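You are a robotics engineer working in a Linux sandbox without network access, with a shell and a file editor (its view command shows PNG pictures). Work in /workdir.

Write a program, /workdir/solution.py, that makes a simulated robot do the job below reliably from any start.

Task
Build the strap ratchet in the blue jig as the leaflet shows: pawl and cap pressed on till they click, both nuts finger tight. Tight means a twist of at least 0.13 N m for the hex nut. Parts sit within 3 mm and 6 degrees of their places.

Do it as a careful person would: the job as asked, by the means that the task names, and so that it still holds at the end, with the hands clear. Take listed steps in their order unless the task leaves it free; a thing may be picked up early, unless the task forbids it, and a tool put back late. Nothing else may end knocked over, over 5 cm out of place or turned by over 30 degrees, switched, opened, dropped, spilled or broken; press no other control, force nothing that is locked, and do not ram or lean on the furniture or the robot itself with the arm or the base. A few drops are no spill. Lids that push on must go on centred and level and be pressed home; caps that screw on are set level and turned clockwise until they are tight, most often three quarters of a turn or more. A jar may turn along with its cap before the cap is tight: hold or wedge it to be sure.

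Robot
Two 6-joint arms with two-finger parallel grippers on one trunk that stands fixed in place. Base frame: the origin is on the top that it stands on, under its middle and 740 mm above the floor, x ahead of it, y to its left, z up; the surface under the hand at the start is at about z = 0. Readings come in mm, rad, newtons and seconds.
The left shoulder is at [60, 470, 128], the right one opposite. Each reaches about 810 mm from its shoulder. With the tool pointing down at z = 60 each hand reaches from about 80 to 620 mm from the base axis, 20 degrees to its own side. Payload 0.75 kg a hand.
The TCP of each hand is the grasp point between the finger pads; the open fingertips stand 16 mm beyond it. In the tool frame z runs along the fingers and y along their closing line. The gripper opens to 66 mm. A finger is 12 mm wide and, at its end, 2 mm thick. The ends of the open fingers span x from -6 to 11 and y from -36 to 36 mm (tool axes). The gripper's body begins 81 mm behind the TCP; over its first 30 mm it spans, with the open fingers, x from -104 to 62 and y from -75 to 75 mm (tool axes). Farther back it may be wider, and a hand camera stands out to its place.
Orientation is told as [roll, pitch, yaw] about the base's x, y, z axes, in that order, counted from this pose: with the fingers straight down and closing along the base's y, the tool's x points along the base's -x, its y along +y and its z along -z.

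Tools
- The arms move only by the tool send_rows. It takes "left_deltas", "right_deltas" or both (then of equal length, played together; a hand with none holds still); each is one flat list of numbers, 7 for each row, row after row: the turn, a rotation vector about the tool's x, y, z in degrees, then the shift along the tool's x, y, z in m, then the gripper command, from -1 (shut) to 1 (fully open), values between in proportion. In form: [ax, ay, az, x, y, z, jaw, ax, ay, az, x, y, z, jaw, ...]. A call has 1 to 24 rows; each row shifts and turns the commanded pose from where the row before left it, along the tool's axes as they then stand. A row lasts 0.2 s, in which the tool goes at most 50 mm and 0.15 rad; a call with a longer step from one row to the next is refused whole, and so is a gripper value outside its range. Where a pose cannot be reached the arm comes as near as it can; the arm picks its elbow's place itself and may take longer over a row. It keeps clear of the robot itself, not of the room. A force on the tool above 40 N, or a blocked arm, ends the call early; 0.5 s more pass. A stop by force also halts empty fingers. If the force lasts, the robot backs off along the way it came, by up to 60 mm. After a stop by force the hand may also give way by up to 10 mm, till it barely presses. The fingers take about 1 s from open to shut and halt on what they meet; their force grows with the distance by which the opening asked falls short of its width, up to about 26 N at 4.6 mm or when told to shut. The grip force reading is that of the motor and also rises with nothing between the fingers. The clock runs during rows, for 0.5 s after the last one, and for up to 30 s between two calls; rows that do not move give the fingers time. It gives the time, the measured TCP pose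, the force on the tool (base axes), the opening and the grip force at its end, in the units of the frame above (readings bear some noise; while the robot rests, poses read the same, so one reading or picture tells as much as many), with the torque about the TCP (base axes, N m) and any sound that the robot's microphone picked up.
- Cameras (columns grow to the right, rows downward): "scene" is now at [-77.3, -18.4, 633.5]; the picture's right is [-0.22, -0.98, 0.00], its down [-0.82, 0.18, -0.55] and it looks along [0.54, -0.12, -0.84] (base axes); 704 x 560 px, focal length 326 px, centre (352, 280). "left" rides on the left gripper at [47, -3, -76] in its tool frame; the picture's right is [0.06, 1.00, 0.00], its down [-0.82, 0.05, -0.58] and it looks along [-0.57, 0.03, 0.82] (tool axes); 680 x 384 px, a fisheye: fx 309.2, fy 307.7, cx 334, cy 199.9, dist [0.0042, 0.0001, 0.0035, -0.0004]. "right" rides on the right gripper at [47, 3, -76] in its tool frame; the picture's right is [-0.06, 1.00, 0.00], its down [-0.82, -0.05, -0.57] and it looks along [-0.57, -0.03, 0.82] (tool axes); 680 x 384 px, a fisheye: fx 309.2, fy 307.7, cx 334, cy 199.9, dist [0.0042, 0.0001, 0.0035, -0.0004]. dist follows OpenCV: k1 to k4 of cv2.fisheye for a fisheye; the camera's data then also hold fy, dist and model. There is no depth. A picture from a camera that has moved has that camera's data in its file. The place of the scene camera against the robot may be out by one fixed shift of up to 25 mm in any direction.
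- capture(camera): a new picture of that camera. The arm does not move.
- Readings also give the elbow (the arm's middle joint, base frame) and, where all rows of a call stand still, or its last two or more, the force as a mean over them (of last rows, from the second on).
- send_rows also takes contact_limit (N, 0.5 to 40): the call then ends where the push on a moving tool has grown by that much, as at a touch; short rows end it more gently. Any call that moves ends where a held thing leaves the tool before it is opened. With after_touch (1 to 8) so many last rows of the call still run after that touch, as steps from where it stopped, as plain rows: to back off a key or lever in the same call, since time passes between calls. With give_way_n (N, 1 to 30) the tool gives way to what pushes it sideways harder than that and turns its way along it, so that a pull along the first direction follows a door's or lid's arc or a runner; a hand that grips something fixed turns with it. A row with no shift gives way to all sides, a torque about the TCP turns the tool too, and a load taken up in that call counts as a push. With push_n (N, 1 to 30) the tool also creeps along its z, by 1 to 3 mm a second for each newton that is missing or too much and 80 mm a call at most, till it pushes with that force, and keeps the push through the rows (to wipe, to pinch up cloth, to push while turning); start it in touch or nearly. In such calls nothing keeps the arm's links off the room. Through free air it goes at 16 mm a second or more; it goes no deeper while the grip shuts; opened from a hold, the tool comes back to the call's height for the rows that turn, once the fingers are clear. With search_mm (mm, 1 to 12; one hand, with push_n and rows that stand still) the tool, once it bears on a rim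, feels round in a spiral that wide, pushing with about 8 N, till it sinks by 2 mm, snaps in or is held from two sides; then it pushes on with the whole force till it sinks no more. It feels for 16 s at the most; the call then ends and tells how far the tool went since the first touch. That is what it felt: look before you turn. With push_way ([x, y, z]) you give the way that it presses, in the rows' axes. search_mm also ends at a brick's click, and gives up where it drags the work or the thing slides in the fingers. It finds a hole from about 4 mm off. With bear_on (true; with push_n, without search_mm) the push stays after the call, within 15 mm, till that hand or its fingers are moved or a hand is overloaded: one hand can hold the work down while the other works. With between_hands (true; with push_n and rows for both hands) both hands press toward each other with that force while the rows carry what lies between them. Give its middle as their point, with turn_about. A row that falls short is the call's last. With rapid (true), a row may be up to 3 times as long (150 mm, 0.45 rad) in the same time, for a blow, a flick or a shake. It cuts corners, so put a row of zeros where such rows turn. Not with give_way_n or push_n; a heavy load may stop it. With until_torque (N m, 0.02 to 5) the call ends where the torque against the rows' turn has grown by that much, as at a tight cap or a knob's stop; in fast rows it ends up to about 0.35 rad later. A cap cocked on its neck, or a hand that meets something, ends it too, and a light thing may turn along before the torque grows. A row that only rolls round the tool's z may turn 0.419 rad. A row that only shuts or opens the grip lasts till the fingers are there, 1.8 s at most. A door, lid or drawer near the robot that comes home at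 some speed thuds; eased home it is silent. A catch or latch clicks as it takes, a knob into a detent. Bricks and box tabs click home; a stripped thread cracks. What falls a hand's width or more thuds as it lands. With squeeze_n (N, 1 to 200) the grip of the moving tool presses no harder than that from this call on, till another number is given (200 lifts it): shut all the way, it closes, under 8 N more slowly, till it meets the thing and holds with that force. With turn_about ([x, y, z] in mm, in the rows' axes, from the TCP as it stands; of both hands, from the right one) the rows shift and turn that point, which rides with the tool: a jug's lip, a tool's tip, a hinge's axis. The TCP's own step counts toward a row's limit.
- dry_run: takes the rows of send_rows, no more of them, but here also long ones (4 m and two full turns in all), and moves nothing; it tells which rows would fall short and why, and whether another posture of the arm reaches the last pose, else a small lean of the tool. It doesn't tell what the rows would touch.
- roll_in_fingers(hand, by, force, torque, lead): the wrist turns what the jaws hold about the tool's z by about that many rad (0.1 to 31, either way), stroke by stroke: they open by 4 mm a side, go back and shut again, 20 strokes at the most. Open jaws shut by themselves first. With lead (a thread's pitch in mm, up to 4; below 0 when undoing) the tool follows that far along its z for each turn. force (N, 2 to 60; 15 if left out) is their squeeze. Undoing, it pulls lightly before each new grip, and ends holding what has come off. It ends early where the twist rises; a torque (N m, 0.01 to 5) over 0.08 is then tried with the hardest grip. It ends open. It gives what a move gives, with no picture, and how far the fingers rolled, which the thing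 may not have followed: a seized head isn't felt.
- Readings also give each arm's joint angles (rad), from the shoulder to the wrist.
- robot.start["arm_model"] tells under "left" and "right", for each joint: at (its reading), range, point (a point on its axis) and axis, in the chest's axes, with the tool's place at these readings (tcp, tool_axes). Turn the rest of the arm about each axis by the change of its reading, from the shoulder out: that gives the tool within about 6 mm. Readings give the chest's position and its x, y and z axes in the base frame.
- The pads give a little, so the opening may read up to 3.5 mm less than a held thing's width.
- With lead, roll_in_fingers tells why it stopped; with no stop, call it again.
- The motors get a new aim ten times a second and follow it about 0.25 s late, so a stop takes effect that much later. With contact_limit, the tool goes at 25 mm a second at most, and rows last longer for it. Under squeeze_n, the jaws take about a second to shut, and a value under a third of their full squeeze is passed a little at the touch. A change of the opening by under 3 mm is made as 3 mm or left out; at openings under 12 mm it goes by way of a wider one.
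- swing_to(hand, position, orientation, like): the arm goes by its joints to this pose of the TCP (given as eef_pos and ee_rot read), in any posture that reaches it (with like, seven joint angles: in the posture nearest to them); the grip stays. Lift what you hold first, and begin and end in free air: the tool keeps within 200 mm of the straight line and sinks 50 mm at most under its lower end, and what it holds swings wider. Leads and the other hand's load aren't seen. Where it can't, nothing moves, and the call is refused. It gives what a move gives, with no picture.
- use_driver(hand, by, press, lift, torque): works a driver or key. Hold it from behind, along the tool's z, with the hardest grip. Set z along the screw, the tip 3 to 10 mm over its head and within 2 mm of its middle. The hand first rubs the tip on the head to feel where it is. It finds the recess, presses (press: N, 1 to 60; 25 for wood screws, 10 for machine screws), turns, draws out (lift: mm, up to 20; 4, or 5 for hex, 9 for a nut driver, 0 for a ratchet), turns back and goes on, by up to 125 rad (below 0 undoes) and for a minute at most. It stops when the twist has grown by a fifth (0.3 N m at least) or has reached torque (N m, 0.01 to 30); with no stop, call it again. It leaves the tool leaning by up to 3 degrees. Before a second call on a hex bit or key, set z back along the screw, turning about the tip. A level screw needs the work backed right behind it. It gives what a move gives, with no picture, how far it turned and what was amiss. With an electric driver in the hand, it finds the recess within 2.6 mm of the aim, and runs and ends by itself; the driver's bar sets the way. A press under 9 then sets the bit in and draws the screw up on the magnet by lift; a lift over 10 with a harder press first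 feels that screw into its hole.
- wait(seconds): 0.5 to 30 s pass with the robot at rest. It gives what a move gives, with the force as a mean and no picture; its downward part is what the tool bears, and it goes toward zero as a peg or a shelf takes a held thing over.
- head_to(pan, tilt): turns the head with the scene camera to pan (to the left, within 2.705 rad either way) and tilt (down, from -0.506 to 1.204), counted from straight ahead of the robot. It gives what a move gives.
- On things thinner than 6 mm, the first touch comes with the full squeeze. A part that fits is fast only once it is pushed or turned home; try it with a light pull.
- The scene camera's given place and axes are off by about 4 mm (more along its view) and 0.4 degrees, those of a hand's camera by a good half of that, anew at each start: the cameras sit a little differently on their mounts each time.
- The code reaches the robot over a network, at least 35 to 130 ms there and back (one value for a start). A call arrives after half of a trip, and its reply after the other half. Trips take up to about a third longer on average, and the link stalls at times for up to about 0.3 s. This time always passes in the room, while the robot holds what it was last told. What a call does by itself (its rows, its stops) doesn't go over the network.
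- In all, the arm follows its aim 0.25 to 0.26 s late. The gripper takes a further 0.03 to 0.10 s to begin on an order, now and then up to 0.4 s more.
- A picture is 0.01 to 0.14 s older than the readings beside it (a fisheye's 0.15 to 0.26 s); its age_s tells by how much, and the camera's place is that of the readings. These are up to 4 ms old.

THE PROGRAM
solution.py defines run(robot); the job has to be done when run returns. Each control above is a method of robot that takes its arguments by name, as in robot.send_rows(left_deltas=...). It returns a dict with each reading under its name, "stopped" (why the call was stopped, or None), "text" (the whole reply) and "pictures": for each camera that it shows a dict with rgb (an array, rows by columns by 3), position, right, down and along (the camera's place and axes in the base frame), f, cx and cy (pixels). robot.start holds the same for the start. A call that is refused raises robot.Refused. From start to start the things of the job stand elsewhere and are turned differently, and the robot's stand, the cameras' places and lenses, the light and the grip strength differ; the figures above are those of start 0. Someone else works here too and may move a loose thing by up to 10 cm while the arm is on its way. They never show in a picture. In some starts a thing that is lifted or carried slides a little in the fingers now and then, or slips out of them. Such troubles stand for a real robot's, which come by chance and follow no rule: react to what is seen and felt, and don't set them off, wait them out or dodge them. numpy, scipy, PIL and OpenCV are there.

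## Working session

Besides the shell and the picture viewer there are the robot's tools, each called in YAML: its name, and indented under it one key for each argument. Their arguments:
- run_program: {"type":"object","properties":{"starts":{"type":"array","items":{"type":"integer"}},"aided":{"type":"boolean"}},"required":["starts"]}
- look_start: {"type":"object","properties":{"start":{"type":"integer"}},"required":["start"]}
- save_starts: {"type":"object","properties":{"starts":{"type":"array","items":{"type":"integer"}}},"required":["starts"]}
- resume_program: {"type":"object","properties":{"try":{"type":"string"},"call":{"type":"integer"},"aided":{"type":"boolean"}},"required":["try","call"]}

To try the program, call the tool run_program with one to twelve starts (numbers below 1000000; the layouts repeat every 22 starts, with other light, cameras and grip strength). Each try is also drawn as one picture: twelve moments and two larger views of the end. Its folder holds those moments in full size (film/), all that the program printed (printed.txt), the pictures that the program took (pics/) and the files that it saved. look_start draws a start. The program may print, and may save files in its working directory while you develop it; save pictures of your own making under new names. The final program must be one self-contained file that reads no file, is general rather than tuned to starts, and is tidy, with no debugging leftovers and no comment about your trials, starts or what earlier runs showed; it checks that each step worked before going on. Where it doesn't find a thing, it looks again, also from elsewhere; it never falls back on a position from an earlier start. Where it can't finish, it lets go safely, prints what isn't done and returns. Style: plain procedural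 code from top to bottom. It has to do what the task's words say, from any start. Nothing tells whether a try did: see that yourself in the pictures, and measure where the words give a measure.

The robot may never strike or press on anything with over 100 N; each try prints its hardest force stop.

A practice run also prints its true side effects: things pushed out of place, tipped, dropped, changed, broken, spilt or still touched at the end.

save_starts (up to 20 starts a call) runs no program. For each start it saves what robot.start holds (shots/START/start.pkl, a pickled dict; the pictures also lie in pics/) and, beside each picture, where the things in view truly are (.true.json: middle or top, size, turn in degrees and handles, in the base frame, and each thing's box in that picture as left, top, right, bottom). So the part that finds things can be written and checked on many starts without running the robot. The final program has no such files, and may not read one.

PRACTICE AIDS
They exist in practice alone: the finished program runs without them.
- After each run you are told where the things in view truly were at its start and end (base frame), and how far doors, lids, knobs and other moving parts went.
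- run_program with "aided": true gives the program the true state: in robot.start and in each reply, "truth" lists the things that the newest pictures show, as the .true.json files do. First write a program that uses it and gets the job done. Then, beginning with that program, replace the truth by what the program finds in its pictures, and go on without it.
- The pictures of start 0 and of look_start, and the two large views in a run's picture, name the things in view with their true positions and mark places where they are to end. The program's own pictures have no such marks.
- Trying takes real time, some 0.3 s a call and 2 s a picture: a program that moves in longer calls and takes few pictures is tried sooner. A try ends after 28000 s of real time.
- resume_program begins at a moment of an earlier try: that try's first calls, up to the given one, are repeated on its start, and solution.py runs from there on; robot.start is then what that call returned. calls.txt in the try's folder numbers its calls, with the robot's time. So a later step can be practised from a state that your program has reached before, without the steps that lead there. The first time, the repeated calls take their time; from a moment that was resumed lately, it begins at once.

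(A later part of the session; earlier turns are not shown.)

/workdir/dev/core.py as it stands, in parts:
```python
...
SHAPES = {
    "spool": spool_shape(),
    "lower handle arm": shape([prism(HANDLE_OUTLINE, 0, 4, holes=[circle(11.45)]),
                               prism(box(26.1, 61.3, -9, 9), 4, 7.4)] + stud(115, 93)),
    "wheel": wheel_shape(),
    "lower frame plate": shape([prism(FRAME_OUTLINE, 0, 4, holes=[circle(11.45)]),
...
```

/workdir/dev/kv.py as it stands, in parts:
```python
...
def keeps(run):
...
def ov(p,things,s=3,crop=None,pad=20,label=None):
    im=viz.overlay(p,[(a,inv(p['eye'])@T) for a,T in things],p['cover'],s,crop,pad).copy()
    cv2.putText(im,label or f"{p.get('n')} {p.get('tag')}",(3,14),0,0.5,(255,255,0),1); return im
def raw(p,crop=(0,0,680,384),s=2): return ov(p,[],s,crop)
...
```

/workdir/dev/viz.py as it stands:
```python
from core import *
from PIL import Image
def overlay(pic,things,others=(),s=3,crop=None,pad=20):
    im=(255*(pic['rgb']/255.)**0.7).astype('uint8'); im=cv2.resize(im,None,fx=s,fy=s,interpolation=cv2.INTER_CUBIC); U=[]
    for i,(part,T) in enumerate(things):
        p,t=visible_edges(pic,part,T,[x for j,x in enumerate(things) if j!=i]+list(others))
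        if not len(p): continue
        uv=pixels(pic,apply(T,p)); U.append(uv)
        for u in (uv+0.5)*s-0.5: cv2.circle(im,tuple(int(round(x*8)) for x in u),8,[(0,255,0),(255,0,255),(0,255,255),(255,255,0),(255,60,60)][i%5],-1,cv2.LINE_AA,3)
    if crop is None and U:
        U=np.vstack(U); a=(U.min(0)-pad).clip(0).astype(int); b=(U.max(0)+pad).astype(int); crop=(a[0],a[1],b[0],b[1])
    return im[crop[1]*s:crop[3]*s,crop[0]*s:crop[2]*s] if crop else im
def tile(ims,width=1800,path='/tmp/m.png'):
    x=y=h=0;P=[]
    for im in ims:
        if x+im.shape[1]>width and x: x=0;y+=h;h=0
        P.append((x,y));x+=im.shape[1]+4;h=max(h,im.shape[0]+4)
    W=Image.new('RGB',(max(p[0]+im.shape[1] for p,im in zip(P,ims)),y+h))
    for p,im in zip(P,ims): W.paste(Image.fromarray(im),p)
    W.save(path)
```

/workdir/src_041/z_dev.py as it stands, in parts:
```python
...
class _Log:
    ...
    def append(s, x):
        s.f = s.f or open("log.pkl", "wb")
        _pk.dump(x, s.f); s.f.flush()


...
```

run_program:
  starts: [22,25,29,32,33,2,26,28,31,35,36,38]

```text
start 22: the program ran to its end; ended at 1353 s after 789 calls; force stops 0; side effects: none; picture: runs/044_start22/film.png
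truly, at the start (base frame, mm): slotted spool middle [380.0, -170.0, 49.0], turned -60.0 degrees; lower handle arm middle [314.0, 179.0, 67.0], turned -99.0 degrees; toothed wheel middle [273.0, -335.0, 23.0], turned -77.0 degrees; lower frame plate middle [239.0, 185.0, 59.0], turned -99.0 degrees; spacer sleeve middle [12.0, -147.0, 27.0], turned -35.0 degrees; handle grip middle [441.0, -263.0, 14.0], turned 101.0 degrees; upper frame plate middle [165.0, 196.0, 28.0], turned -99.0 degrees; toothed wheel middle [296.0, -432.0, 23.0], turned -77.0 degrees; upper handle arm middle [92.0, 213.0, 23.0], turned -99.0 degrees; locking pawl middle [130.0, -181.0, 7.0], turned 145.0 degrees; spool cap middle [291.0, -500.0, 16.0], turned 32.0 degrees; hex nut middle [343.0, -43.0, 6.0], turned 50.0 degrees; hex nut middle [340.0, -87.0, 6.0], turned -139.0 degrees; leaflet middle [519.0, -18.0, 133.0], turned -88.0 degrees; plate rest middle [205.0, 193.0, 11.0], turned -99.0 degrees; ratchet parts board middle [287.0, -393.0, 14.0], turned -77.0 degrees
truly, at the end (base frame, mm): slotted spool middle [249.0, -100.0, 65.0], turned -92.0 degrees; lower handle arm middle [251.0, -154.0, 72.0], turned -89.0 degrees; lower frame plate middle [250.0, -53.0, 72.0], turned -91.0 degrees; spacer sleeve middle [251.0, 1.0, 65.0], turned -64.0 degrees; handle grip middle [251.0, -214.0, 65.0], turned 33.0 degrees; upper frame plate middle [250.0, -52.0, 99.0], turned -91.0 degrees; toothed wheel middle [249.0, -99.0, 98.0], turned 90.0 degrees; upper handle arm middle [251.0, -154.0, 103.0], turned -89.0 degrees; locking pawl middle [252.0, -55.0, 103.0], turned -90.0 degrees; spool cap middle [250.0, -100.0, 112.0], turned 94.0 degrees; hex nut middle [251.0, 0.0, 102.0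], turned 90.0 degrees; hex nut middle [251.0, -214.0, 111.0], turned -47.0 degrees; ratchet parts board middle [287.0, -393.0, 14.0], turned -77.0 degrees
ction 0.03 [0.   0.34 0.41] w 18.1
[782 1338s] checkpoint built13
The ratchet is built.
[789 1352s] end wall 1948 cpu 103 rss 232

start 25: the program ran to its end; ended at 1286 s after 794 calls; force stops 0; side effects: none; picture: runs/044_start25/film.png
truly, at the start (base frame, mm): slotted spool middle [130.0, 1.0, 49.0], turned -146.0 degrees; lower handle arm middle [425.0, 333.0, 67.0], turned -104.0 degrees; toothed wheel middle [370.0, -101.0, 23.0], turned -79.0 degrees; lower frame plate middle [351.0, 345.0, 59.0], turned -104.0 degrees; spacer sleeve middle [411.0, 1.0, 27.0], turned -45.0 degrees; handle grip middle [136.0, -180.0, 35.0], turned -111.0 degrees; upper frame plate middle [278.0, 363.0, 28.0], turned -104.0 degrees; toothed wheel middle [389.0, -199.0, 23.0], turned -79.0 degrees; upper handle arm middle [206.0, 387.0, 23.0], turned -104.0 degrees; locking pawl middle [230.0, 101.0, 7.0], turned 165.0 degrees; spool cap middle [195.0, -39.0, 7.0], turned -63.0 degrees; hex nut middle [486.0, 100.0, 6.0], turned 62.0 degrees; hex nut middle [295.0, -395.0, 6.0], turned 9.0 degrees; ratchet parts board middle [381.0, -160.0, 14.0], turned -79.0 degrees; plate rest middle [317.0, 357.0, 11.0], turned -104.0 degrees; leaflet middle [663.0, 12.0, 133.0], turned -90.0 degrees
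truly, at the end (base frame, mm): slotted spool middle [349.0, 100.0, 65.0], turned -88.0 degrees; lower handle arm middle [349.0, 45.0, 72.0], turned -90.0 degrees; toothed wheel middle [349.0, 100.0, 98.0], turned -91.0 degrees; lower frame plate middle [350.0, 146.0, 72.0], turned -91.0 degrees; spacer sleeve middle [352.0, 200.0, 65.0], turned -5.0 degrees; handle grip middle [349.0, -16.0, 65.0], turned -118.0 degrees; upper frame plate middle [350.0, 147.0, 99.0], turned -91.0 degrees; toothed wheel middle [350.0, 100.0, 32.0], turned -90.0 degrees; upper handle arm middle [349.0, 45.0, 102.0], turned -90.0 degrees; locking pawl middle [352.0, 144.0, 103.0], turned -94.0 degrees; spool cap middle [349.0, 100.0, 112.0], turned -29.0 degrees; hex nut middle [351.0, 199.0, 102.0], turned 29.0 degrees; hex nut middle [349.0, -15.0, 110.0], turned 14.0 degrees; plate rest middle [317.0, 357.0, 11.0], turned -104.0 degrees
iction 0.0 [0.   0.33 0.45] w 18.1
[788 1273s] checkpoint built13
The ratchet is built.
[794 1286s] end wall 1676 cpu 122 rss 209

start 29: the program ran to its end; ended at 261 s after 127 calls; force stops 0; side effects: none; picture: runs/044_start29/film.png
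truly, at the start (base frame, mm): slotted spool middle [379.0, -348.0, 49.0], turned -51.0 degrees; lower handle arm middle [436.0, 339.0, 67.0], turned -96.0 degrees; toothed wheel middle [350.0, -140.0, 23.0], turned -90.0 degrees; lower frame plate middle [361.0, 342.0, 59.0], turned -96.0 degrees; spacer sleeve middle [292.0, -216.0, 36.0], turned 14.0 degrees; handle grip middle [541.0, -184.0, 35.0], turned -110.0 degrees; upper frame plate middle [286.0, 350.0, 28.0], turned -96.0 degrees; toothed wheel middle [350.0, -240.0, 23.0], turned -90.0 degrees; upper handle arm middle [212.0, 364.0, 23.0], turned -96.0 degrees; locking pawl middle [266.0, 115.0, 7.0], turned -139.0 degrees; spool cap middle [246.0, 18.0, 7.0], turned 1.0 degrees; hex nut middle [271.0, -32.0, 6.0], turned 115.0 degrees; hex nut middle [146.0, -206.0, 6.0], turned 70.0 degrees; plate rest middle [326.0, 349.0, 11.0], turned -96.0 degrees; leaflet middle [617.0, 171.0, 133.0], turned -86.0 degrees; ratchet parts board middle [350.0, -200.0, 14.0], turned -90.0 degrees
truly, at the end (base frame, mm): slotted spool middle [379.0, -348.0, 49.0], turned -51.0 degrees; lower handle arm middle [436.0, 339.0, 67.0], turned -96.0 degrees; toothed wheel middle [350.0, -140.0, 23.0], turned -90.0 degrees; lower frame plate middle [361.0, 342.0, 59.0], turned -96.0 degrees; spacer sleeve middle [292.0, -216.0, 36.0], turned 14.0 degrees; handle grip middle [541.0, -184.0, 35.0], turned -110.0 degrees; upper frame plate middle [286.0, 350.0, 28.0], turned -96.0 degrees; toothed wheel middle [350.0, -240.0, 23.0], turned -90.0 degrees; upper handle arm middle [212.0, 364.0, 23.0], turned -96.0 degrees; locking pawl middle [266.0, 115.0, 7.0], turned -139.0 degrees; spool cap middle [246.0, 18.0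, 7.0], turned 1.0 degrees; hex nut middle [271.0, -32.0, 6.0], turned 115.0 degrees; hex nut middle [146.0, -206.0, 6.0], turned 70.0 degrees; plate rest middle [326.0, 349.0, 11.0], turned -96.0 degrees
rame plate, grip, sleeve, upper frame plate, wheel, upper handle arm, cap, pawl, nut, nut.
[127 260s] end wall 336 cpu 39 rss 218

start 32: the program ran to its end; ended at 1389 s after 791 calls; force stops 0; side effects: none; picture: runs/044_start32/film.png
truly, at the start (base frame, mm): slotted spool middle [149.0, -45.0, 49.0], turned 53.0 degrees; lower handle arm middle [361.0, 281.0, 67.0], turned -76.0 degrees; toothed wheel middle [300.0, -290.0, 23.0], turned -90.0 degrees; lower frame plate middle [289.0, 258.0, 59.0], turned -76.0 degrees; spacer sleeve middle [122.0, -348.0, 27.0], turned 5.0 degrees; handle grip middle [367.0, -191.0, 14.0], turned 2.0 degrees; upper frame plate middle [217.0, 240.0, 28.0], turned -76.0 degrees; toothed wheel middle [300.0, -390.0, 23.0], turned -90.0 degrees; upper handle arm middle [142.0, 228.0, 23.0], turned -76.0 degrees; locking pawl middle [346.0, -517.0, 7.0], turned -118.0 degrees; spool cap middle [545.0, -395.0, 7.0], turned -24.0 degrees; hex nut middle [430.0, -81.0, 6.0], turned 160.0 degrees; hex nut middle [135.0, -136.0, 6.0], turned 29.0 degrees; ratchet parts board middle [300.0, -350.0, 14.0], turned -90.0 degrees; plate rest middle [255.0, 252.0, 11.0], turned -76.0 degrees; leaflet middle [591.0, -139.0, 133.0], turned -96.0 degrees
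truly, at the end (base frame, mm): slotted spool middle [300.0, -50.0, 65.0], turned 89.0 degrees; lower handle arm middle [300.0, -106.0, 72.0], turned -90.0 degrees; lower frame plate middle [300.0, -4.0, 72.0], turned -91.0 degrees; spacer sleeve middle [302.0, 50.0, 65.0], turned 144.0 degrees; handle grip middle [301.0, -165.0, 65.0], turned -5.0 degrees; upper frame plate middle [300.0, -3.0, 99.0], turned -91.0 degrees; toothed wheel middle [299.0, -50.0, 98.0], turned -91.0 degrees; upper handle arm middle [300.0, -105.0, 102.0], turned -90.0 degrees; locking pawl middle [301.0, -6.0, 103.0], turned -96.0 degrees; spool cap middle [300.0, -50.0, 112.0], turned -102.0 degrees; hex nut middle [301.0, 49.0, 102.0], turned 134.0 degrees; hex nut middle [300.0, -166.0, 110.0], turned -1.0 degrees; ratchet parts board middle [300.0, -350.0, 14.0], turned -90.0 degrees; plate rest middle [255.0, 252.0, 11.0], turned -76.0 degrees
ction 0.03 [0.   0.28 0.4 ] w 18.2
[784 1374s] checkpoint built13
The ratchet is built.
[791 1389s] end wall 1919 cpu 115 rss 237

start 33: the program ran to its end; ended at 1698 s after 1025 calls; force stops 0; side effects: none; picture: runs/044_start33/film.png
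truly, at the start (base frame, mm): slotted spool middle [96.0, -335.0, 49.0], turned -24.0 degrees; lower handle arm middle [423.0, 243.0, 67.0], turned -98.0 degrees; toothed wheel middle [350.0, -240.0, 23.0], turned -90.0 degrees; lower frame plate middle [348.0, 248.0, 59.0], turned -98.0 degrees; spacer sleeve middle [474.0, -124.0, 27.0], turned -12.0 degrees; handle grip middle [462.0, -45.0, 35.0], turned -13.0 degrees; upper frame plate middle [273.0, 258.0, 28.0], turned -98.0 degrees; toothed wheel middle [350.0, -340.0, 23.0], turned -90.0 degrees; upper handle arm middle [200.0, 274.0, 23.0], turned -98.0 degrees; locking pawl middle [581.0, -283.0, 7.0], turned 178.0 degrees; spool cap middle [231.0, -458.0, 7.0], turned -127.0 degrees; hex nut middle [89.0, -131.0, 6.0], turned 4.0 degrees; hex nut middle [369.0, -470.0, 6.0], turned 159.0 degrees; ratchet parts board middle [350.0, -300.0, 14.0], turned -90.0 degrees; plate rest middle [313.0, 255.0, 11.0], turned -98.0 degrees; leaflet middle [646.0, 54.0, 133.0], turned -96.0 degrees
truly, at the end (base frame, mm): slotted spool middle [350.0, 0.0, 65.0], turned 96.0 degrees; lower handle arm middle [351.0, -55.0, 72.0], turned -89.0 degrees; toothed wheel middle [350.0, 0.0, 32.0], turned -86.0 degrees; lower frame plate middle [350.0, 46.0, 72.0], turned -91.0 degrees; spacer sleeve middle [352.0, 99.0, 65.0], turned 7.0 degrees; handle grip middle [351.0, -115.0, 65.0], turned -14.0 degrees; upper frame plate middle [350.0, 46.0, 99.0], turned -92.0 degrees; toothed wheel middle [349.0, -1.0, 98.0], turned -88.0 degrees; upper handle arm middle [350.0, -55.0, 102.0], turned -89.0 degrees; locking pawl middle [353.0, 43.0, 103.0], turned -89.0 degrees; spool cap middle [350.0, 0.0, 112.0], turned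 143.0 degrees; hex nut middle [351.0, -115.0, 110.0], turned 1.0 degrees; hex nut middle [351.0, 99.0, 102.0], turned -148.0 degrees; ratchet parts board middle [351.0, -300.0, 14.0], turned -90.0 degrees; plate rest middle [313.0, 255.0, 11.0], turned -98.0 degrees
ion 0.06 [0.   0.31 0.32] w 18.2
[1019 1685s] checkpoint built13
The ratchet is built.
[1025 1698s] end wall 2276 cpu 106 rss 209

start 2: the program ran to its end; ended at 1194 s after 708 calls; force stops 0; side effects: none; picture: runs/044_start2/film.png
truly, at the start (base frame, mm): slotted spool middle [531.0, -182.0, 49.0], turned -80.0 degrees; lower handle arm middle [467.0, 323.0, 67.0], turned -98.0 degrees; toothed wheel middle [334.0, -175.0, 23.0], turned -89.0 degrees; lower frame plate middle [392.0, 327.0, 59.0], turned -98.0 degrees; spacer sleeve middle [271.0, 34.0, 27.0], turned -17.0 degrees; handle grip middle [498.0, -108.0, 35.0], turned -63.0 degrees; upper frame plate middle [318.0, 337.0, 28.0], turned -98.0 degrees; toothed wheel middle [335.0, -275.0, 23.0], turned -89.0 degrees; upper handle arm middle [244.0, 353.0, 23.0], turned -98.0 degrees; locking pawl middle [447.0, -86.0, 7.0], turned -97.0 degrees; spool cap middle [383.0, -419.0, 7.0], turned -157.0 degrees; hex nut middle [195.0, -24.0, 6.0], turned -135.0 degrees; hex nut middle [513.0, -270.0, 6.0], turned -78.0 degrees; ratchet parts board middle [335.0, -235.0, 14.0], turned -89.0 degrees; plate rest middle [358.0, 335.0, 11.0], turned -98.0 degrees; leaflet middle [645.0, 117.0, 133.0], turned -93.0 degrees
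truly, at the end (base frame, mm): slotted spool middle [350.0, 50.0, 65.0], turned -85.0 degrees; lower handle arm middle [350.0, -5.0, 72.0], turned -90.0 degrees; toothed wheel middle [350.0, 50.0, 32.0], turned -80.0 degrees; lower frame plate middle [350.0, 97.0, 72.0], turned -91.0 degrees; spacer sleeve middle [352.0, 150.0, 65.0], turned -104.0 degrees; handle grip middle [351.0, -64.0, 65.0], turned -41.0 degrees; upper frame plate middle [350.0, 97.0, 99.0], turned -91.0 degrees; toothed wheel middle [349.0, 50.0, 98.0], turned -88.0 degrees; upper handle arm middle [351.0, -5.0, 102.0], turned -90.0 degrees; locking pawl middle [352.0, 94.0, 103.0], turned -93.0 degrees; spool cap middle [350.0, 50.0, 112.0], turned -110.0 degrees; hex nut middle [351.0, -65.0, 110.0], turned -164.0 degrees; hex nut middle [351.0, 150.0, 102.0], turned 31.0 degrees; plate rest middle [358.0, 335.0, 11.0], turned -98.0 degrees; ratchet parts board middle [335.0, -235.0, 14.0], turned -89.0 degrees
iction 0.01 [0.   0.41 0.47] w 18.4
[702 1180s] checkpoint built13
The ratchet is built.
[708 1194s] end wall 1609 cpu 80 rss 206

start 26: the program ran to its end; ended at 1180 s after 696 calls; force stops 0; side effects: none; picture: runs/044_start26/film.png
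truly, at the start (base frame, mm): slotted spool middle [197.0, -390.0, 49.0], turned -5.0 degrees; lower handle arm middle [422.0, 349.0, 67.0], turned -70.0 degrees; toothed wheel middle [363.0, -265.0, 23.0], turned -87.0 degrees; lower frame plate middle [353.0, 319.0, 59.0], turned -70.0 degrees; spacer sleeve middle [274.0, -396.0, 36.0], turned 8.0 degrees; handle grip middle [167.0, -294.0, 35.0], turned 88.0 degrees; upper frame plate middle [282.0, 294.0, 28.0], turned -70.0 degrees; toothed wheel middle [368.0, -364.0, 23.0], turned -87.0 degrees; upper handle arm middle [210.0, 273.0, 23.0], turned -70.0 degrees; locking pawl middle [201.0, -129.0, 7.0], turned 24.0 degrees; spool cap middle [492.0, -112.0, 7.0], turned 101.0 degrees; hex nut middle [338.0, -499.0, 6.0], turned -34.0 degrees; hex nut middle [225.0, -11.0, 6.0], turned -80.0 degrees; plate rest middle [319.0, 310.0, 11.0], turned -70.0 degrees; leaflet middle [642.0, 75.0, 133.0], turned -86.0 degrees; ratchet parts board middle [366.0, -324.0, 14.0], turned -87.0 degrees
truly, at the end (base frame, mm): slotted spool middle [350.0, -1.0, 65.0], turned -90.0 degrees; lower handle arm middle [350.0, -55.0, 72.0], turned -90.0 degrees; toothed wheel middle [350.0, 0.0, 32.0], turned -89.0 degrees; lower frame plate middle [350.0, 46.0, 72.0], turned -91.0 degrees; spacer sleeve middle [352.0, 100.0, 65.0], turned 154.0 degrees; handle grip middle [351.0, -115.0, 65.0], turned 110.0 degrees; upper frame plate middle [350.0, 46.0, 99.0], turned -91.0 degrees; toothed wheel middle [349.0, -1.0, 98.0], turned -92.0 degrees; upper handle arm middle [351.0, -55.0, 103.0], turned -89.0 degrees; locking pawl middle [351.0, 43.0, 103.0], turned -92.0 degrees; spool cap middle [350.0, -1.0, 112.0],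 turned 119.0 degrees; hex nut middle [351.0, 99.0, 102.0], turned 30.0 degrees; hex nut middle [351.0, -115.0, 111.0], turned -64.0 degrees; ratchet parts board middle [366.0, -324.0, 14.0], turned -87.0 degrees; plate rest middle [319.0, 310.0, 11.0], turned -70.0 degrees
iction 0.03 [0.   0.33 0.46] w 18.2
[690 1166s] checkpoint built13
The ratchet is built.
[696 1180s] end wall 1670 cpu 77 rss 209

start 28: the program ran to its end; ended at 796 s after 392 calls; force stops 0; side effects: none; picture: runs/044_start28/film.png
truly, at the start (base frame, mm): slotted spool middle [456.0, 52.0, 49.0], turned -102.0 degrees; lower handle arm middle [425.0, 354.0, 67.0], turned -64.0 degrees; toothed wheel middle [338.0, -257.0, 23.0], turned -88.0 degrees; lower frame plate middle [360.0, 317.0, 59.0], turned -64.0 degrees; spacer sleeve middle [267.0, 11.0, 27.0], turned -15.0 degrees; handle grip middle [446.0, -81.0, 35.0], turned -153.0 degrees; upper frame plate middle [292.0, 285.0, 28.0], turned -64.0 degrees; toothed wheel middle [341.0, -357.0, 23.0], turned -88.0 degrees; upper handle arm middle [222.0, 257.0, 23.0], turned -64.0 degrees; locking pawl middle [71.0, -59.0, 7.0], turned 79.0 degrees; spool cap middle [587.0, -297.0, 7.0], turned 40.0 degrees; hex nut middle [485.0, -139.0, 6.0], turned -56.0 degrees; hex nut middle [518.0, -378.0, 6.0], turned -154.0 degrees; plate rest middle [327.0, 305.0, 11.0], turned -64.0 degrees; ratchet parts board middle [340.0, -317.0, 14.0], turned -88.0 degrees; leaflet middle [633.0, -22.0, 133.0], turned -91.0 degrees
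truly, at the end (base frame, mm): slotted spool middle [353.0, -12.0, 67.0], turned -88.0 degrees; lower handle arm middle [353.0, -60.0, 76.0], turned -90.0 degrees; toothed wheel middle [351.0, -4.0, 39.0], turned -91.0 degrees; lower frame plate middle [139.0, -7.0, 17.0], turned -53.0 degrees; spacer sleeve middle [267.0, 11.0, 27.0], turned -15.0 degrees; handle grip middle [446.0, -81.0, 35.0], turned -153.0 degrees; upper frame plate middle [292.0, 285.0, 28.0], turned -64.0 degrees; toothed wheel middle [341.0, -357.0, 23.0], turned -88.0 degrees; upper handle arm middle [222.0, 257.0, 23.0], turned -64.0 degrees; locking pawl middle [71.0, -59.0, 7.0], turned 79.0 degrees; spool cap middle [587.0, -297.0, 7.0], turned 40.0 degrees; hex nut middle [485.0, -139.0, 6.0], turned -56.0 degrees; hex nut middle [518.0, -378.0, 6.0], turned -154.0 degrees; ratchet parts board middle [340.0, -317.0, 14.0], turned -88.0 degrees; plate rest middle [327.0, 305.0, 11.0], turned -64.0 degrees
rame plate, grip, sleeve, upper frame plate, wheel, upper handle arm, cap, pawl, nut, nut.
[392 796s] end wall 821 cpu 67 rss 211

start 31: the program ran to its end; ended at 1080 s after 646 calls; force stops 0; side effects: none; picture: runs/044_start31/film.png
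truly, at the start (base frame, mm): slotted spool middle [539.0, -345.0, 49.0], turned -111.0 degrees; lower handle arm middle [422.0, 292.0, 67.0], turned -70.0 degrees; toothed wheel middle [350.0, -240.0, 23.0], turned -90.0 degrees; lower frame plate middle [353.0, 262.0, 59.0], turned -70.0 degrees; spacer sleeve middle [453.0, -141.0, 27.0], turned -99.0 degrees; handle grip middle [117.0, -341.0, 35.0], turned -94.0 degrees; upper frame plate middle [282.0, 237.0, 28.0], turned -70.0 degrees; toothed wheel middle [350.0, -340.0, 23.0], turned -90.0 degrees; upper handle arm middle [210.0, 216.0, 23.0], turned -70.0 degrees; locking pawl middle [231.0, -39.0, 7.0], turned -32.0 degrees; spool cap middle [226.0, -467.0, 7.0], turned -59.0 degrees; hex nut middle [114.0, -172.0, 6.0], turned 70.0 degrees; hex nut middle [179.0, 74.0, 6.0], turned -93.0 degrees; plate rest middle [319.0, 253.0, 11.0], turned -70.0 degrees; ratchet parts board middle [350.0, -300.0, 14.0], turned -90.0 degrees; leaflet middle [627.0, -16.0, 133.0], turned -86.0 degrees
truly, at the end (base frame, mm): slotted spool middle [350.0, 0.0, 65.0], turned -88.0 degrees; lower handle arm middle [350.0, -56.0, 72.0], turned -89.0 degrees; toothed wheel middle [349.0, -1.0, 98.0], turned -91.0 degrees; lower frame plate middle [350.0, 46.0, 72.0], turned -91.0 degrees; spacer sleeve middle [351.0, 100.0, 65.0], turned -83.0 degrees; handle grip middle [351.0, -115.0, 65.0], turned -73.0 degrees; upper frame plate middle [351.0, 46.0, 99.0], turned -92.0 degrees; toothed wheel middle [349.0, -1.0, 32.0], turned -89.0 degrees; upper handle arm middle [350.0, -55.0, 102.0], turned -89.0 degrees; locking pawl middle [352.0, 44.0, 103.0], turned -93.0 degrees; spool cap middle [350.0, 0.0, 112.0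], turned -156.0 degrees; hex nut middle [351.0, -116.0, 110.0], turned 1.0 degrees; hex nut middle [351.0, 99.0, 103.0], turned -33.0 degrees; ratchet parts board middle [350.0, -300.0, 14.0], turned -90.0 degrees; plate rest middle [319.0, 253.0, 11.0], turned -70.0 degrees
iction 0.03 [0.   0.34 0.41] w 18.2
[640 1066s] checkpoint built13
The ratchet is built.
[646 1080s] end wall 1506 cpu 72 rss 209

start 35: the program ran to its end; ended at 1511 s after 898 calls; force stops 0; side effects: none; picture: runs/044_start35/film.png
truly, at the start (base frame, mm): slotted spool middle [152.0, -15.0, 49.0], turned -168.0 degrees; lower handle arm middle [464.0, 324.0, 67.0], turned -85.0 degrees; toothed wheel middle [357.0, -159.0, 23.0], turned -83.0 degrees; lower frame plate middle [389.0, 313.0, 59.0], turned -85.0 degrees; spacer sleeve middle [539.0, -386.0, 27.0], turned -167.0 degrees; handle grip middle [125.0, -200.0, 35.0], turned 48.0 degrees; upper frame plate middle [315.0, 307.0, 28.0], turned -85.0 degrees; toothed wheel middle [369.0, -259.0, 23.0], turned -83.0 degrees; upper handle arm middle [239.0, 306.0, 23.0], turned -85.0 degrees; locking pawl middle [244.0, 4.0, 7.0], turned -50.0 degrees; spool cap middle [120.0, -345.0, 7.0], turned 20.0 degrees; hex nut middle [554.0, -212.0, 6.0], turned 48.0 degrees; hex nut middle [466.0, 27.0, 6.0], turned -159.0 degrees; ratchet parts board middle [364.0, -219.0, 14.0], turned -83.0 degrees; plate rest middle [354.0, 313.0, 11.0], turned -85.0 degrees; leaflet middle [627.0, 72.0, 133.0], turned -89.0 degrees
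truly, at the end (base frame, mm): slotted spool middle [349.0, 50.0, 65.0], turned -92.0 degrees; lower handle arm middle [349.0, -5.0, 72.0], turned -90.0 degrees; lower frame plate middle [350.0, 96.0, 72.0], turned -91.0 degrees; spacer sleeve middle [352.0, 149.0, 65.0], turned -159.0 degrees; handle grip middle [349.0, -65.0, 65.0], turned 63.0 degrees; upper frame plate middle [350.0, 97.0, 99.0], turned -92.0 degrees; toothed wheel middle [349.0, 50.0, 98.0], turned -91.0 degrees; upper handle arm middle [349.0, -5.0, 102.0], turned -90.0 degrees; locking pawl middle [352.0, 94.0, 103.0], turned -93.0 degrees; spool cap middle [349.0, 50.0, 112.0], turned -136.0 degrees; hex nut middle [349.0, -65.0, 110.0], turned 74.0 degrees; hex nut middle [351.0, 149.0, 102.0], turned 151.0 degrees; plate rest middle [354.0, 313.0, 11.0], turned -85.0 degrees; ratchet parts board middle [364.0, -219.0, 14.0], turned -83.0 degrees
riction 0.0 [0.   0.34 0.43] w 18.4
[892 1498s] checkpoint built13
The ratchet is built.
[898 1511s] end wall 2112 cpu 99 rss 243

start 36: the program ran to its end; ended at 1097 s after 657 calls; force stops 0; side effects: none; picture: runs/044_start36/film.png
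truly, at the start (base frame, mm): slotted spool middle [135.0, -36.0, 49.0], turned -56.0 degrees; lower handle arm middle [479.0, 387.0, 67.0], turned -85.0 degrees; toothed wheel middle [350.0, -140.0, 23.0], turned -90.0 degrees; lower frame plate middle [405.0, 374.0, 59.0], turned -85.0 degrees; spacer sleeve middle [222.0, 158.0, 27.0], turned 67.0 degrees; handle grip middle [531.0, -120.0, 35.0], turned -53.0 degrees; upper frame plate middle [330.0, 367.0, 28.0], turned -85.0 degrees; toothed wheel middle [350.0, -240.0, 23.0], turned -90.0 degrees; upper handle arm middle [255.0, 366.0, 23.0], turned -85.0 degrees; locking pawl middle [236.0, -33.0, 7.0], turned -128.0 degrees; spool cap middle [606.0, -225.0, 7.0], turned -169.0 degrees; hex nut middle [206.0, 80.0, 6.0], turned 121.0 degrees; hex nut middle [280.0, -338.0, 6.0], turned -48.0 degrees; ratchet parts board middle [350.0, -200.0, 14.0], turned -90.0 degrees; plate rest middle [370.0, 374.0, 11.0], turned -85.0 degrees; leaflet middle [666.0, 199.0, 133.0], turned -90.0 degrees
truly, at the end (base frame, mm): slotted spool middle [350.0, 99.0, 65.0], turned -88.0 degrees; lower handle arm middle [350.0, 44.0, 72.0], turned -90.0 degrees; toothed wheel middle [349.0, 99.0, 32.0], turned -89.0 degrees; lower frame plate middle [350.0, 146.0, 72.0], turned -91.0 degrees; spacer sleeve middle [351.0, 199.0, 65.0], turned 129.0 degrees; handle grip middle [350.0, -16.0, 65.0], turned -21.0 degrees; upper frame plate middle [350.0, 146.0, 99.0], turned -91.0 degrees; toothed wheel middle [349.0, 99.0, 98.0], turned -91.0 degrees; upper handle arm middle [350.0, 45.0, 102.0], turned -89.0 degrees; locking pawl middle [352.0, 144.0, 103.0], turned -89.0 degrees; spool cap middle [350.0, 99.0, 112.0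], turned -144.0 degrees; hex nut middle [351.0, 199.0, 102.0], turned 149.0 degrees; hex nut middle [350.0, -16.0, 110.0], turned -47.0 degrees; plate rest middle [370.0, 374.0, 11.0], turned -85.0 degrees
iction 0.04 [0.   0.37 0.45] w 18.4
[651 1084s] checkpoint built13
The ratchet is built.
[657 1097s] end wall 1455 cpu 73 rss 212

start 38: the program ran to its end; ended at 1312 s after 756 calls; force stops 0; side effects: none; picture: runs/044_start38/film.png
truly, at the start (base frame, mm): slotted spool middle [84.0, -282.0, 49.0], turned 69.0 degrees; lower handle arm middle [293.0, 292.0, 67.0], turned -68.0 degrees; toothed wheel middle [300.0, -290.0, 23.0], turned -90.0 degrees; lower frame plate middle [225.0, 259.0, 59.0], turned -68.0 degrees; spacer sleeve middle [212.0, -386.0, 36.0], turned 51.0 degrees; handle grip middle [145.0, -123.0, 35.0], turned -150.0 degrees; upper frame plate middle [155.0, 231.0, 28.0], turned -68.0 degrees; toothed wheel middle [300.0, -390.0, 23.0], turned -90.0 degrees; upper handle arm middle [83.0, 209.0, 23.0], turned -68.0 degrees; locking pawl middle [473.0, -397.0, 7.0], turned -109.0 degrees; spool cap middle [433.0, -159.0, 7.0], turned -106.0 degrees; hex nut middle [192.0, -23.0, 6.0], turned 27.0 degrees; hex nut middle [345.0, -216.0, 6.0], turned 180.0 degrees; ratchet parts board middle [300.0, -350.0, 14.0], turned -90.0 degrees; plate rest middle [191.0, 249.0, 11.0], turned -68.0 degrees; leaflet middle [599.0, -141.0, 133.0], turned -89.0 degrees
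truly, at the end (base frame, mm): slotted spool middle [299.0, -50.0, 65.0], turned 91.0 degrees; lower handle arm middle [300.0, -105.0, 72.0], turned -89.0 degrees; lower frame plate middle [300.0, -4.0, 72.0], turned -91.0 degrees; spacer sleeve middle [302.0, 50.0, 65.0], turned -129.0 degrees; handle grip middle [301.0, -164.0, 65.0], turned -138.0 degrees; upper frame plate middle [300.0, -3.0, 99.0], turned -92.0 degrees; toothed wheel middle [299.0, -50.0, 98.0], turned -91.0 degrees; upper handle arm middle [300.0, -105.0, 102.0], turned -89.0 degrees; locking pawl middle [302.0, -6.0, 103.0], turned -92.0 degrees; spool cap middle [299.0, -50.0, 112.0], turned -93.0 degrees; hex nut middle [301.0, -165.0, 110.0], turned -119.0 degrees; hex nut middle [301.0, 49.0, 102.0], turned 17.0 degrees; ratchet parts board middle [300.0, -350.0, 14.0], turned -90.0 degrees; plate rest middle [191.0, 249.0, 11.0], turned -68.0 degrees
n 0.04 [0.   0.16 0.28 0.38] w 18.0
[749 1297s] checkpoint built13
The ratchet is built.
[756 1312s] end wall 1798 cpu 86 rss 209
```

```bash
cd /workdir && cp -r src src_044; cat lg.sh; cut -c1-220 runs/044_start29/log.txt | tail -50
```

```text
#!/usr/bin/env python3
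import sys,re,glob
run=sys.argv[1]; a=int(sys.argv[2]) if len(sys.argv)>2 else 0; b=int(sys.argv[3]) if len(sys.argv)>3 else 10**9; pat=sys.argv[4] if len(sys.argv)>4 else '.'
cap=int(sys.argv[5]) if len(sys.argv)>5 else 60
n=0;out=[]
for l in open(f'/workdir/runs/{run}/log.txt'):
    m=re.match(r'\[(\d+) ',l)
    if m: n=int(m.group(1))
    l=re.sub(r'np.float64\(([^)]*)\)',r'\1',l.rstrip()); l=re.sub(' +',' ',l).replace('[ ','['); l=re.sub(r'^\[(\d+) \d+s\]',r'\1',l); l=re.sub(r'(\d\.\d)\d(?=[ \]])',r'\1',l) if re.search('lead|sink|down|put|wig',l) else l
    if a<=n<=b and re.search(pat,l): out.append(l[:160])
print('\n'.join(out[:cap])+('\n... %d more'%(len(out)-cap) if len(out)>cap else ''))
[8 19s] sight left [0.78 0.78 0.78 0.54 0.55 0.55]
[10 25s] sight left [0.8 0.8 0.8]
[12 30s] sight left [0.91]
[14 35s] sight left [0.85]
[16 39s] sight left [0.83]
[18 43s] sight left [0.85]
[22 56s] sight right [0.8 0.8 0.8]
[24 62s] sight right [0.83 0.83 0.83]
[26 66s] sight right [0.84]
[28 72s] sight right [0.8]
[30 76s] sight right [0.82]
[32 81s] sight right [0.78]
[118 238s] sweep 31 unseen 175 missing ['lower frame plate'] lower h 1.05 upper f 0.85 upper h 1.00 wheel 0.96 wheel 0.90 spool 0.84 grip 0.99 sleeve 0.96 pawl 0.99 cap 0.92 nut 0.90 nut 0.90
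[118 238s] stand [0.52 2.89 0.81 0.54 0.83 0.68 0.77 2.92]
[118 238s] stand [2.34 2.3  2.34]
Traceback (most recent call last):
  File "solution.py", line 1986, in run
    survey()
    ~~~~~~^^
  File "solution.py", line 1978, in survey
    seek([step[0] for step in STEPS], pictures=pictures)
    ~~~~^^^^^^^^^^^^^^^^^^^^^^^^^^^^^^^^^^^^^^^^^^^^^^^^
  File "solution.py", line 1248, in seek
    names, pictures = [name for name in names if not look_closer(name, finds, pictures, least)], ()
                                                     ~~~~~~~~~~~^^^^^^^^^^^^^^^^^^^^^^^^^^^^^^
  File "solution.py", line 1231, in look_closer
    finds += fallen_finds(picture, name, [middle_of(hint)])
             ~~~~~~~~~~~~^^^^^^^^^^^^^^^^^^^^^^^^^^^^^^^^^^
  File "solution.py", line 1130, in fallen_finds
    finds += [judge(picture, name, T) for _, T in search(picture, shape_at(name, stances[0]), guesses, reach)[:4]]
                                                                                 ~~~~~~~^^^
IndexError: list index out of range

Stopped: list index out of range. Not done: spool, lower handle arm, wheel, lower frame plate, grip, sleeve, upper frame plate, wheel, upper handle arm, cap, pawl, nut, nut.
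[127 260s] end wall 336 cpu 39 rss 218
```

```bash
cd /workdir && grep -nE "=====|TROUBLE|SLID|MISPL|put |built|!!|Stopped|SOUND" runs/044_start28/log.txt | cut -c1-200 | head -70
```

```text
18:[142 313s] ===== spool stops 0 left from [464.  51.  48.] tilt 0 lean 20 turn -135 to [355.  -1.  16.] [-1.04  0.76  1.17  0.11  0.88 -0.31]
44:[169 355s] put 0 [-0.05  0.61  1.69  1.22 -0.37  0.2 ] pull [-0.7 -2.6 -4.1]
46:[174 361s] built spool [0.84 0.75 0.82 0.77] [ 0.72  0.37  0.01  0.5   0.13 -0.21]
48:[174 361s] checkpoint built1
49:[175 361s] ===== lower handle arm stops 1 left from [424. 355.  70.] tilt 0 lean -0 turn 75 to [ 98. 118.   0.] [-1.36  0.68  1.35  0.    1.11 -1.62]
61:[195 398s] ===== lower handle arm stops 0 right from [126.  70.  48.] tilt 0 lean -0 turn 105 to [355.  -1.  26.] [ 0.87  0.65  1.31 -0.    1.18  0.61]
85:[220 443s] put 0 [-0.19  0.39  0.54 -0.58 -0.31  0.15] pull [-0.1  2.6  5.2]
87:[225 451s] built lower handle arm [0.95 0.95 0.95 0.95] [-0.22  0.19 -0.03  0.48 -0.03  0.08]
89:[225 451s] checkpoint built2
90:[225 451s] ===== wheel stops 0 right from [ 344. -261.   26.] tilt 0 lean 20 turn -13 to [355.  -2.  30.] [ 0.96  0.77  1.2   0.17  0.85 -0.47]
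123:[257 502s] put 0 [-0.61 -0.24  0.83  0.27  0.15  0.32] pull [-0.8  0.4 -4.1]
125:[262 508s] built wheel [0.81 0.8  0.81 0.83] [ 0.66  0.31  0.93  0.05 -0.03  0.57]
127:[262 508s] checkpoint built3
128:[262 508s] ===== lower frame plate stops 0 left from [360. 318.  61.] tilt 0 lean 20 turn 180 to [356.  -1.  34.] [-0.91  0.7   1.18 -0.25  1.    0.77]
155:[289 555s] put 0 [ 1.19 -5.72 28.78 -2.48  2.12 -3.93] pull [ -7.5  -7.2 -11.1]
160:[293 564s] put 1 [ 3.58 -6.5  15.47 -2.55 -9.48 -0.79] pull [ -7.8  -4.4 -17. ]
174:[305 585s] TROUBLE the jig is not where it was
180:[319 609s] ===== lower frame plate stops 0 left from [163.  67.  70.] tilt 0 lean 20 turn 180 to [356.  -1.  34.] [-0.91  0.7   1.18 -0.25  1.    0.77]
207:Stopped: list index out of range. Not done: lower frame plate, grip, sleeve, upper frame plate, wheel, upper handle arm, cap, pawl, nut, nut.
```

```bash
cd /workdir && ./lg.sh 044_start28 262 400 . 90
```

```text
262 jig found 0.95 [-0.01 -0.03 -0.22 0. 0. 0.13]
262 built wheel [0.81 0.8 0.81 0.83] [0.66 0.31 0.93 0.05 -0.03 0.57]
262 paint 0.6412371134020619
262 checkpoint built3
262 ===== lower frame plate stops 0 left from [360. 318. 61.] tilt 0 lean 20 turn 180 to [356. -1. 34.] [-0.91 0.7 1.18 -0.25 1. 0.77]
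266 seen lower frame plate found 0.80 tilt 0 [-1.95 -0.3 0.15 -0. -0. -0.58]
267 down [1.4 2.2 5.9] lag -0.1
268 down [-0.4 -0.3 0.5] lag -0.4
269 closed 33.7 short 0.6
271 held found 0.90 [-0.86 0.09 0.87 -0.27 -0.11 -0.41] w 33.7 rounds 0
271 checkpoint held3
273 held found 0.86 [-0.2 0. 0.25 0.03 -0.26 -0.08] w 33.7 rounds 0
275 held found 0.88 [-0.03 0.04 0.09 -0.01 0.01 -0.06] w 33.7 rounds 0
275 jig found 0.86 [0.42 -0.2 -0.75 0. 0. -0.01]
275 mate found 0.00 [-0. -0. 0. 0. -0. -0.]
276 again [3.53 -2.26 80.33 0.37 -0.59 0.23] pull [-2.2 -3.3 8.1]
277 lead 83 [1.4 0.0 79.7 0.8 -0.3 0.0] pull [-2.2 -4.3 9.8]
278 lead 83 [1.0 0.2 79.7 0.9 -0.2 0.0] pull [-2. -5. 10.3]
279 lead 83 [-2.1 1.1 80.8 0.9 0.5 -0.3] pull [-1.1 -3.4 9.8]
280 lead 83 [-2.1 -0.3 80.3 0.7 0.5 0.1] pull [-1.3 -1.6 9.7]
281 lead 83 [-0.0 -0.2 79.5 0.6 -0. -0.0] pull [-1.4 -1.6 9.7]
282 lead 77 [0.2 -0.2 79.3 0.6 -0.1 -0.1 ] pull [-1.4 -2.1 5.3]
283 lead 77 [0.3 -0.4 79.2 0.7 -0.1 0.2] pull [-1.5 -2.6 2.9]
284 lead 77 [0.9 -0.4 79.0 0.7 -0.2 0.2] pull [-1.7 -3.6 0.6]
285 lead 77 [-0.0 -0.7 79.2 0.6 -0. -0.0] pull [-2.2 -3.7 -2. ]
286 lead 77 [0.2 -0.9 72.7 1.2 -0.4 0.0] pull [-3.3 -3.7 1.9]
287 sink [3.0 -1.1 47.1 1.2 -0.9 0.0] pull [-3.6 -6.1 2.3]
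288 sink [3.2 -5.5 35.9 0.7 0.0 -0.0] pull [-7.5 -7.2 -11.1]
289 held found 0.49 [2.35 0.06 6.8 -1.72 -1.93 4.72] w 33.7 rounds 1
289 jig found 0.47 [0.03 0.17 0.09 0. 0. 0.09]
289 mate found 0.19 [0. 0.37 0.01 -0.02 0. -0.04]
289 put 0 [1.1 -5.7 28.7 -2.4 2.1 -3.9] pull [-7.5 -7.2 -11.1]
292 sink [-3.0 -7.2 25.3 -3.0 3. 0.5] pull [-7.8 -4.4 -17. ]
293 held found 0.47 [-1.86 0.05 5.75 0. 12.54 0.5 ] w 33.7 rounds 2
293 jig found 0.46 [-0.57 0.36 0.75 0. 0. 0.37]
293 mate found 0.14 [0.08 0.06 0.04 -0. 0. 0. ]
293 put 1 [3.5 -6.5 15.4 -2.5 -9.4 -0.7] pull [-7.8 -4.4 -17. ]
294 again [3.08 -1.32 82.01 0.05 -0.79 -0.04] pull [-1.1 -2.5 6.3]
295 lead 83 [1.4 -0.0 81.0 0.4 -0.5 -0.0] pull [-1.2 -3.5 7.9]
296 lead 83 [-1.1 0.1 82.2 0.6 0.1 0.1] pull [-1. -2.6 7.7]
297 lead 83 [-1.1 0.3 81.8 0.7 0.0 -0.0] pull [-0.9 -1.8 7.6]
298 lead 83 [-0.2 0.0 81.0 0.6 0.0 -0.0] pull [-1. -1.8 7.9]
299 lead 79 [0.8 -0.2 78.8 0.6 -0.3 -0.1] pull [-0.9 -2.6 5.9]
300 lead 76 [0.3 -0.7 75.9 0.8 -0.4 0.0] pull [-1.4 -2.9 6.3]
301 sink [-0.7 0.8 51.0 1.1 -0.3 0.1] pull [-0.5 -2.8 6.2]
302 sink [0.6 0.1 26.0 0.8 -0.6 0.0] pull [-0.9 -3.9 6.1]
303 sink [-1.8 -2.1 19.0 0.6 0.3 0.6] pull [-2.6 -2.6 -2.4]
304 sink [-3.7 -3.3 18.7 0.2 1.0 0.6] pull [-3.4 -1.4 -10.8]
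305 held found 0.45 [-1.14 -1.9 4.62 0.59 -11.08 -1.98] w 33.7 rounds 2
305 jig found 0.44 [-0.73 -0.06 0.47 0. 0. 0.32]
305 TROUBLE the jig is not where it was
309 held found 0.44 [0.18 0.02 -0.07 0.07 0.68 -0.08] w 33.7 rounds 1
310 sink [1.1 -1.2 36.0 -0.1 -0.6 0.0] pull [-0.5 -1.8 3.9]
311 sink [0.1 -0.8 33.5 -0.0 -0.5 -0.0] pull [-0.7 -0.9 2.5]
312 sink [-2.2 -0.9 32.7 -0.0 0.1 0.0] pull [-1.5 0.4 -0.3]
313 sink [-4.3 -0.8 32.4 0.0 0.8 0.1] pull [-2.2 1.5 -3.7]
319 ===== lower frame plate stops 0 left from [163. 67. 70.] tilt 0 lean 20 turn 180 to [356. -1. 34.] [-0.91 0.7 1.18 -0.25 1. 0.77]
321 seen lower frame plate found 0.14 tilt 0 [-15.28 3.06 -1.33 -0. -0. 0.95]
327 sweep 3 unseen 4 missing ['lower frame plate']
384 sweep 22 unseen 161 missing ['lower frame plate']
Traceback (most recent call last):
 File "solution.py", line 1989, in run
 turn = do_step(name, mate, place, turns, entry)
 File "solution.py", line 1936, in do_step
 arm, chosen = fetch(name, [seated @ pose(turn=a * Z) for a in turns], entry + 22)
 ~~~~~^^^^^^^^^^^^^^^^^^^^^^^^^^^^^^^^^^^^^^^^^^^^^^^^^^^^^^^^^^^^^^
 File "solution.py", line 1599, in fetch
 find_missing()
 ~~~~~~~~~~~~^^
 File "solution.py", line 1661, in find_missing
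 seek(names, cell.spot)
 ~~~~^^^^^^^^^^^^^^^^^^
 File "solution.py", line 1248, in seek
 names, pictures = [name for name in names if not look_closer(name, finds, pictures, least)], ()
 ~~~~~~~~~~~^^^^^^^^^^^^^^^^^^^^^^^^^^^^^^
 File "solution.py", line 1231, in look_closer
 finds += fallen_finds(picture, name, [middle_of(hint)])
 ~~~~~~~~~~~~^^^^^^^^^^^^^^^^^^^^^^^^^^^^^^^^^^
 File "solution.py", line 1130, in fallen_finds
 finds += [judge(picture, name, T) for _, T in search(picture, shape_at(name, stances[0]), guesses, reach)[:4]]
 ~~~~~~~^^^
IndexError: list index out of range
Stopped: list index out of range. Not done: lower frame plate, grip, sleeve, upper frame plate, wheel, upper handle arm, cap, pawl, nut, nut.
392 end wall 821 cpu 67 rss 211
```

```bash
cd /workdir && cat dev/det6.py dev/sh.py
```

```text
"""det6.py RUN name... : per scan picture, how the true part scores"""
from kv import *
import re
def tpose(t,name):
    return flat(*t["centre"], np.radians(t["yaw"]) + np.pi * ("frame" in name) + np.pi / 6 * (name == "nut")) @ pose(-SHAPES[name]['middle'])
def scans(run):
    d=pickle.load(open(rundir(run)+'/ck_survey.pkl','rb')); arms.update(d['arms']); cell.__dict__.update(d['cell'].__dict__)
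    return [p for p in keeps(run) if p['tag']=='scan' and p['n']<=d['n']]
if __name__=='__main__':
  ims=[]
  for job in sys.argv[1:]:
    run,name=job.split(':'); s=int(re.search(r'start(\d+)',run).group(1)); P=scans(run); cell.loose=[]
    for t in truth(s,name):
        T=tpose(t,name); print(job,t['centre'])
        for p in P:
            if sees(p,t['centre']):
                (_, height, radii, turns, _)=LOOKS[name]; floor=14 if height==4 else 4
                spots=ring_spots(p,radii,floor+height); d=size((spots-T[:3,3])[:,:2]).min() if len(spots) else 999
                f=[f for f in upright_finds(p,name) if size((f[2]-T)[:3,3])<25]
                U,found=fit_part(p,name,T,standing())
                print('  ',p['n'],'inview',in_view(p,np.array([T[:3,3]*[1,1,0]]))[0],'dist %.0f'%size(p['eye'][:3,3]-T[:3,3]),'spot %.0f'%d,[round(x[0],2) for x in f],'direct %.2f like %.2f paint %.2f'%(found,likeness(p,name,U,found),paint_shows(p,name,U)))
                ims.append(around(p,np.array(t['centre']),60,2))
  viz.tile(ims,1500)
"""sh.py RUN n1 n2 ... : overlays of kept pictures at these call numbers"""
import sys; sys.path.insert(0,'/workdir/dev')
from kv import *
K=keeps(sys.argv[1]); ims=[]; seen=set()
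for a in sys.argv[2:]:
    n,_,tag=a.partition(':')
    c=[p for p in K if p['n']==int(n) and tag in p['tag']]
    if not c: print('none',a); continue
    p=c[-1]
    if tag=='' and len(c)>1: print(n,[q['tag'] for q in c])
    things=[(p['shape'] if 'shape' in p else SHAPES[p['name']],p['T'])] if 'T' in p else []
    ims.append(ov(p,things,1,(0,0,680,384)) if 'shape' in p or not things else np.hstack([ov(p,things,2,None,25)]))
viz.tile(ims)
```

```bash
cd /workdir && cat > /tmp/v.py <<'E'
import sys; sys.path.insert(0,'/workdir/dev')
from kv import *
K=keeps('044_start28'); ims=[]
for n in (275,289,293,305):
    c=[p for p in K if p['n']==n and p['tag'].startswith('hand')][-1]
    ims.append(raw(c,(0,0,680,384),1)); ims.append(ov(c,[(SHAPES[c['name']],c['T'])],1,(0,0,680,384)))
viz.tile(ims,1400)
E
python3 /tmp/v.py
```

```text
(no output)
```

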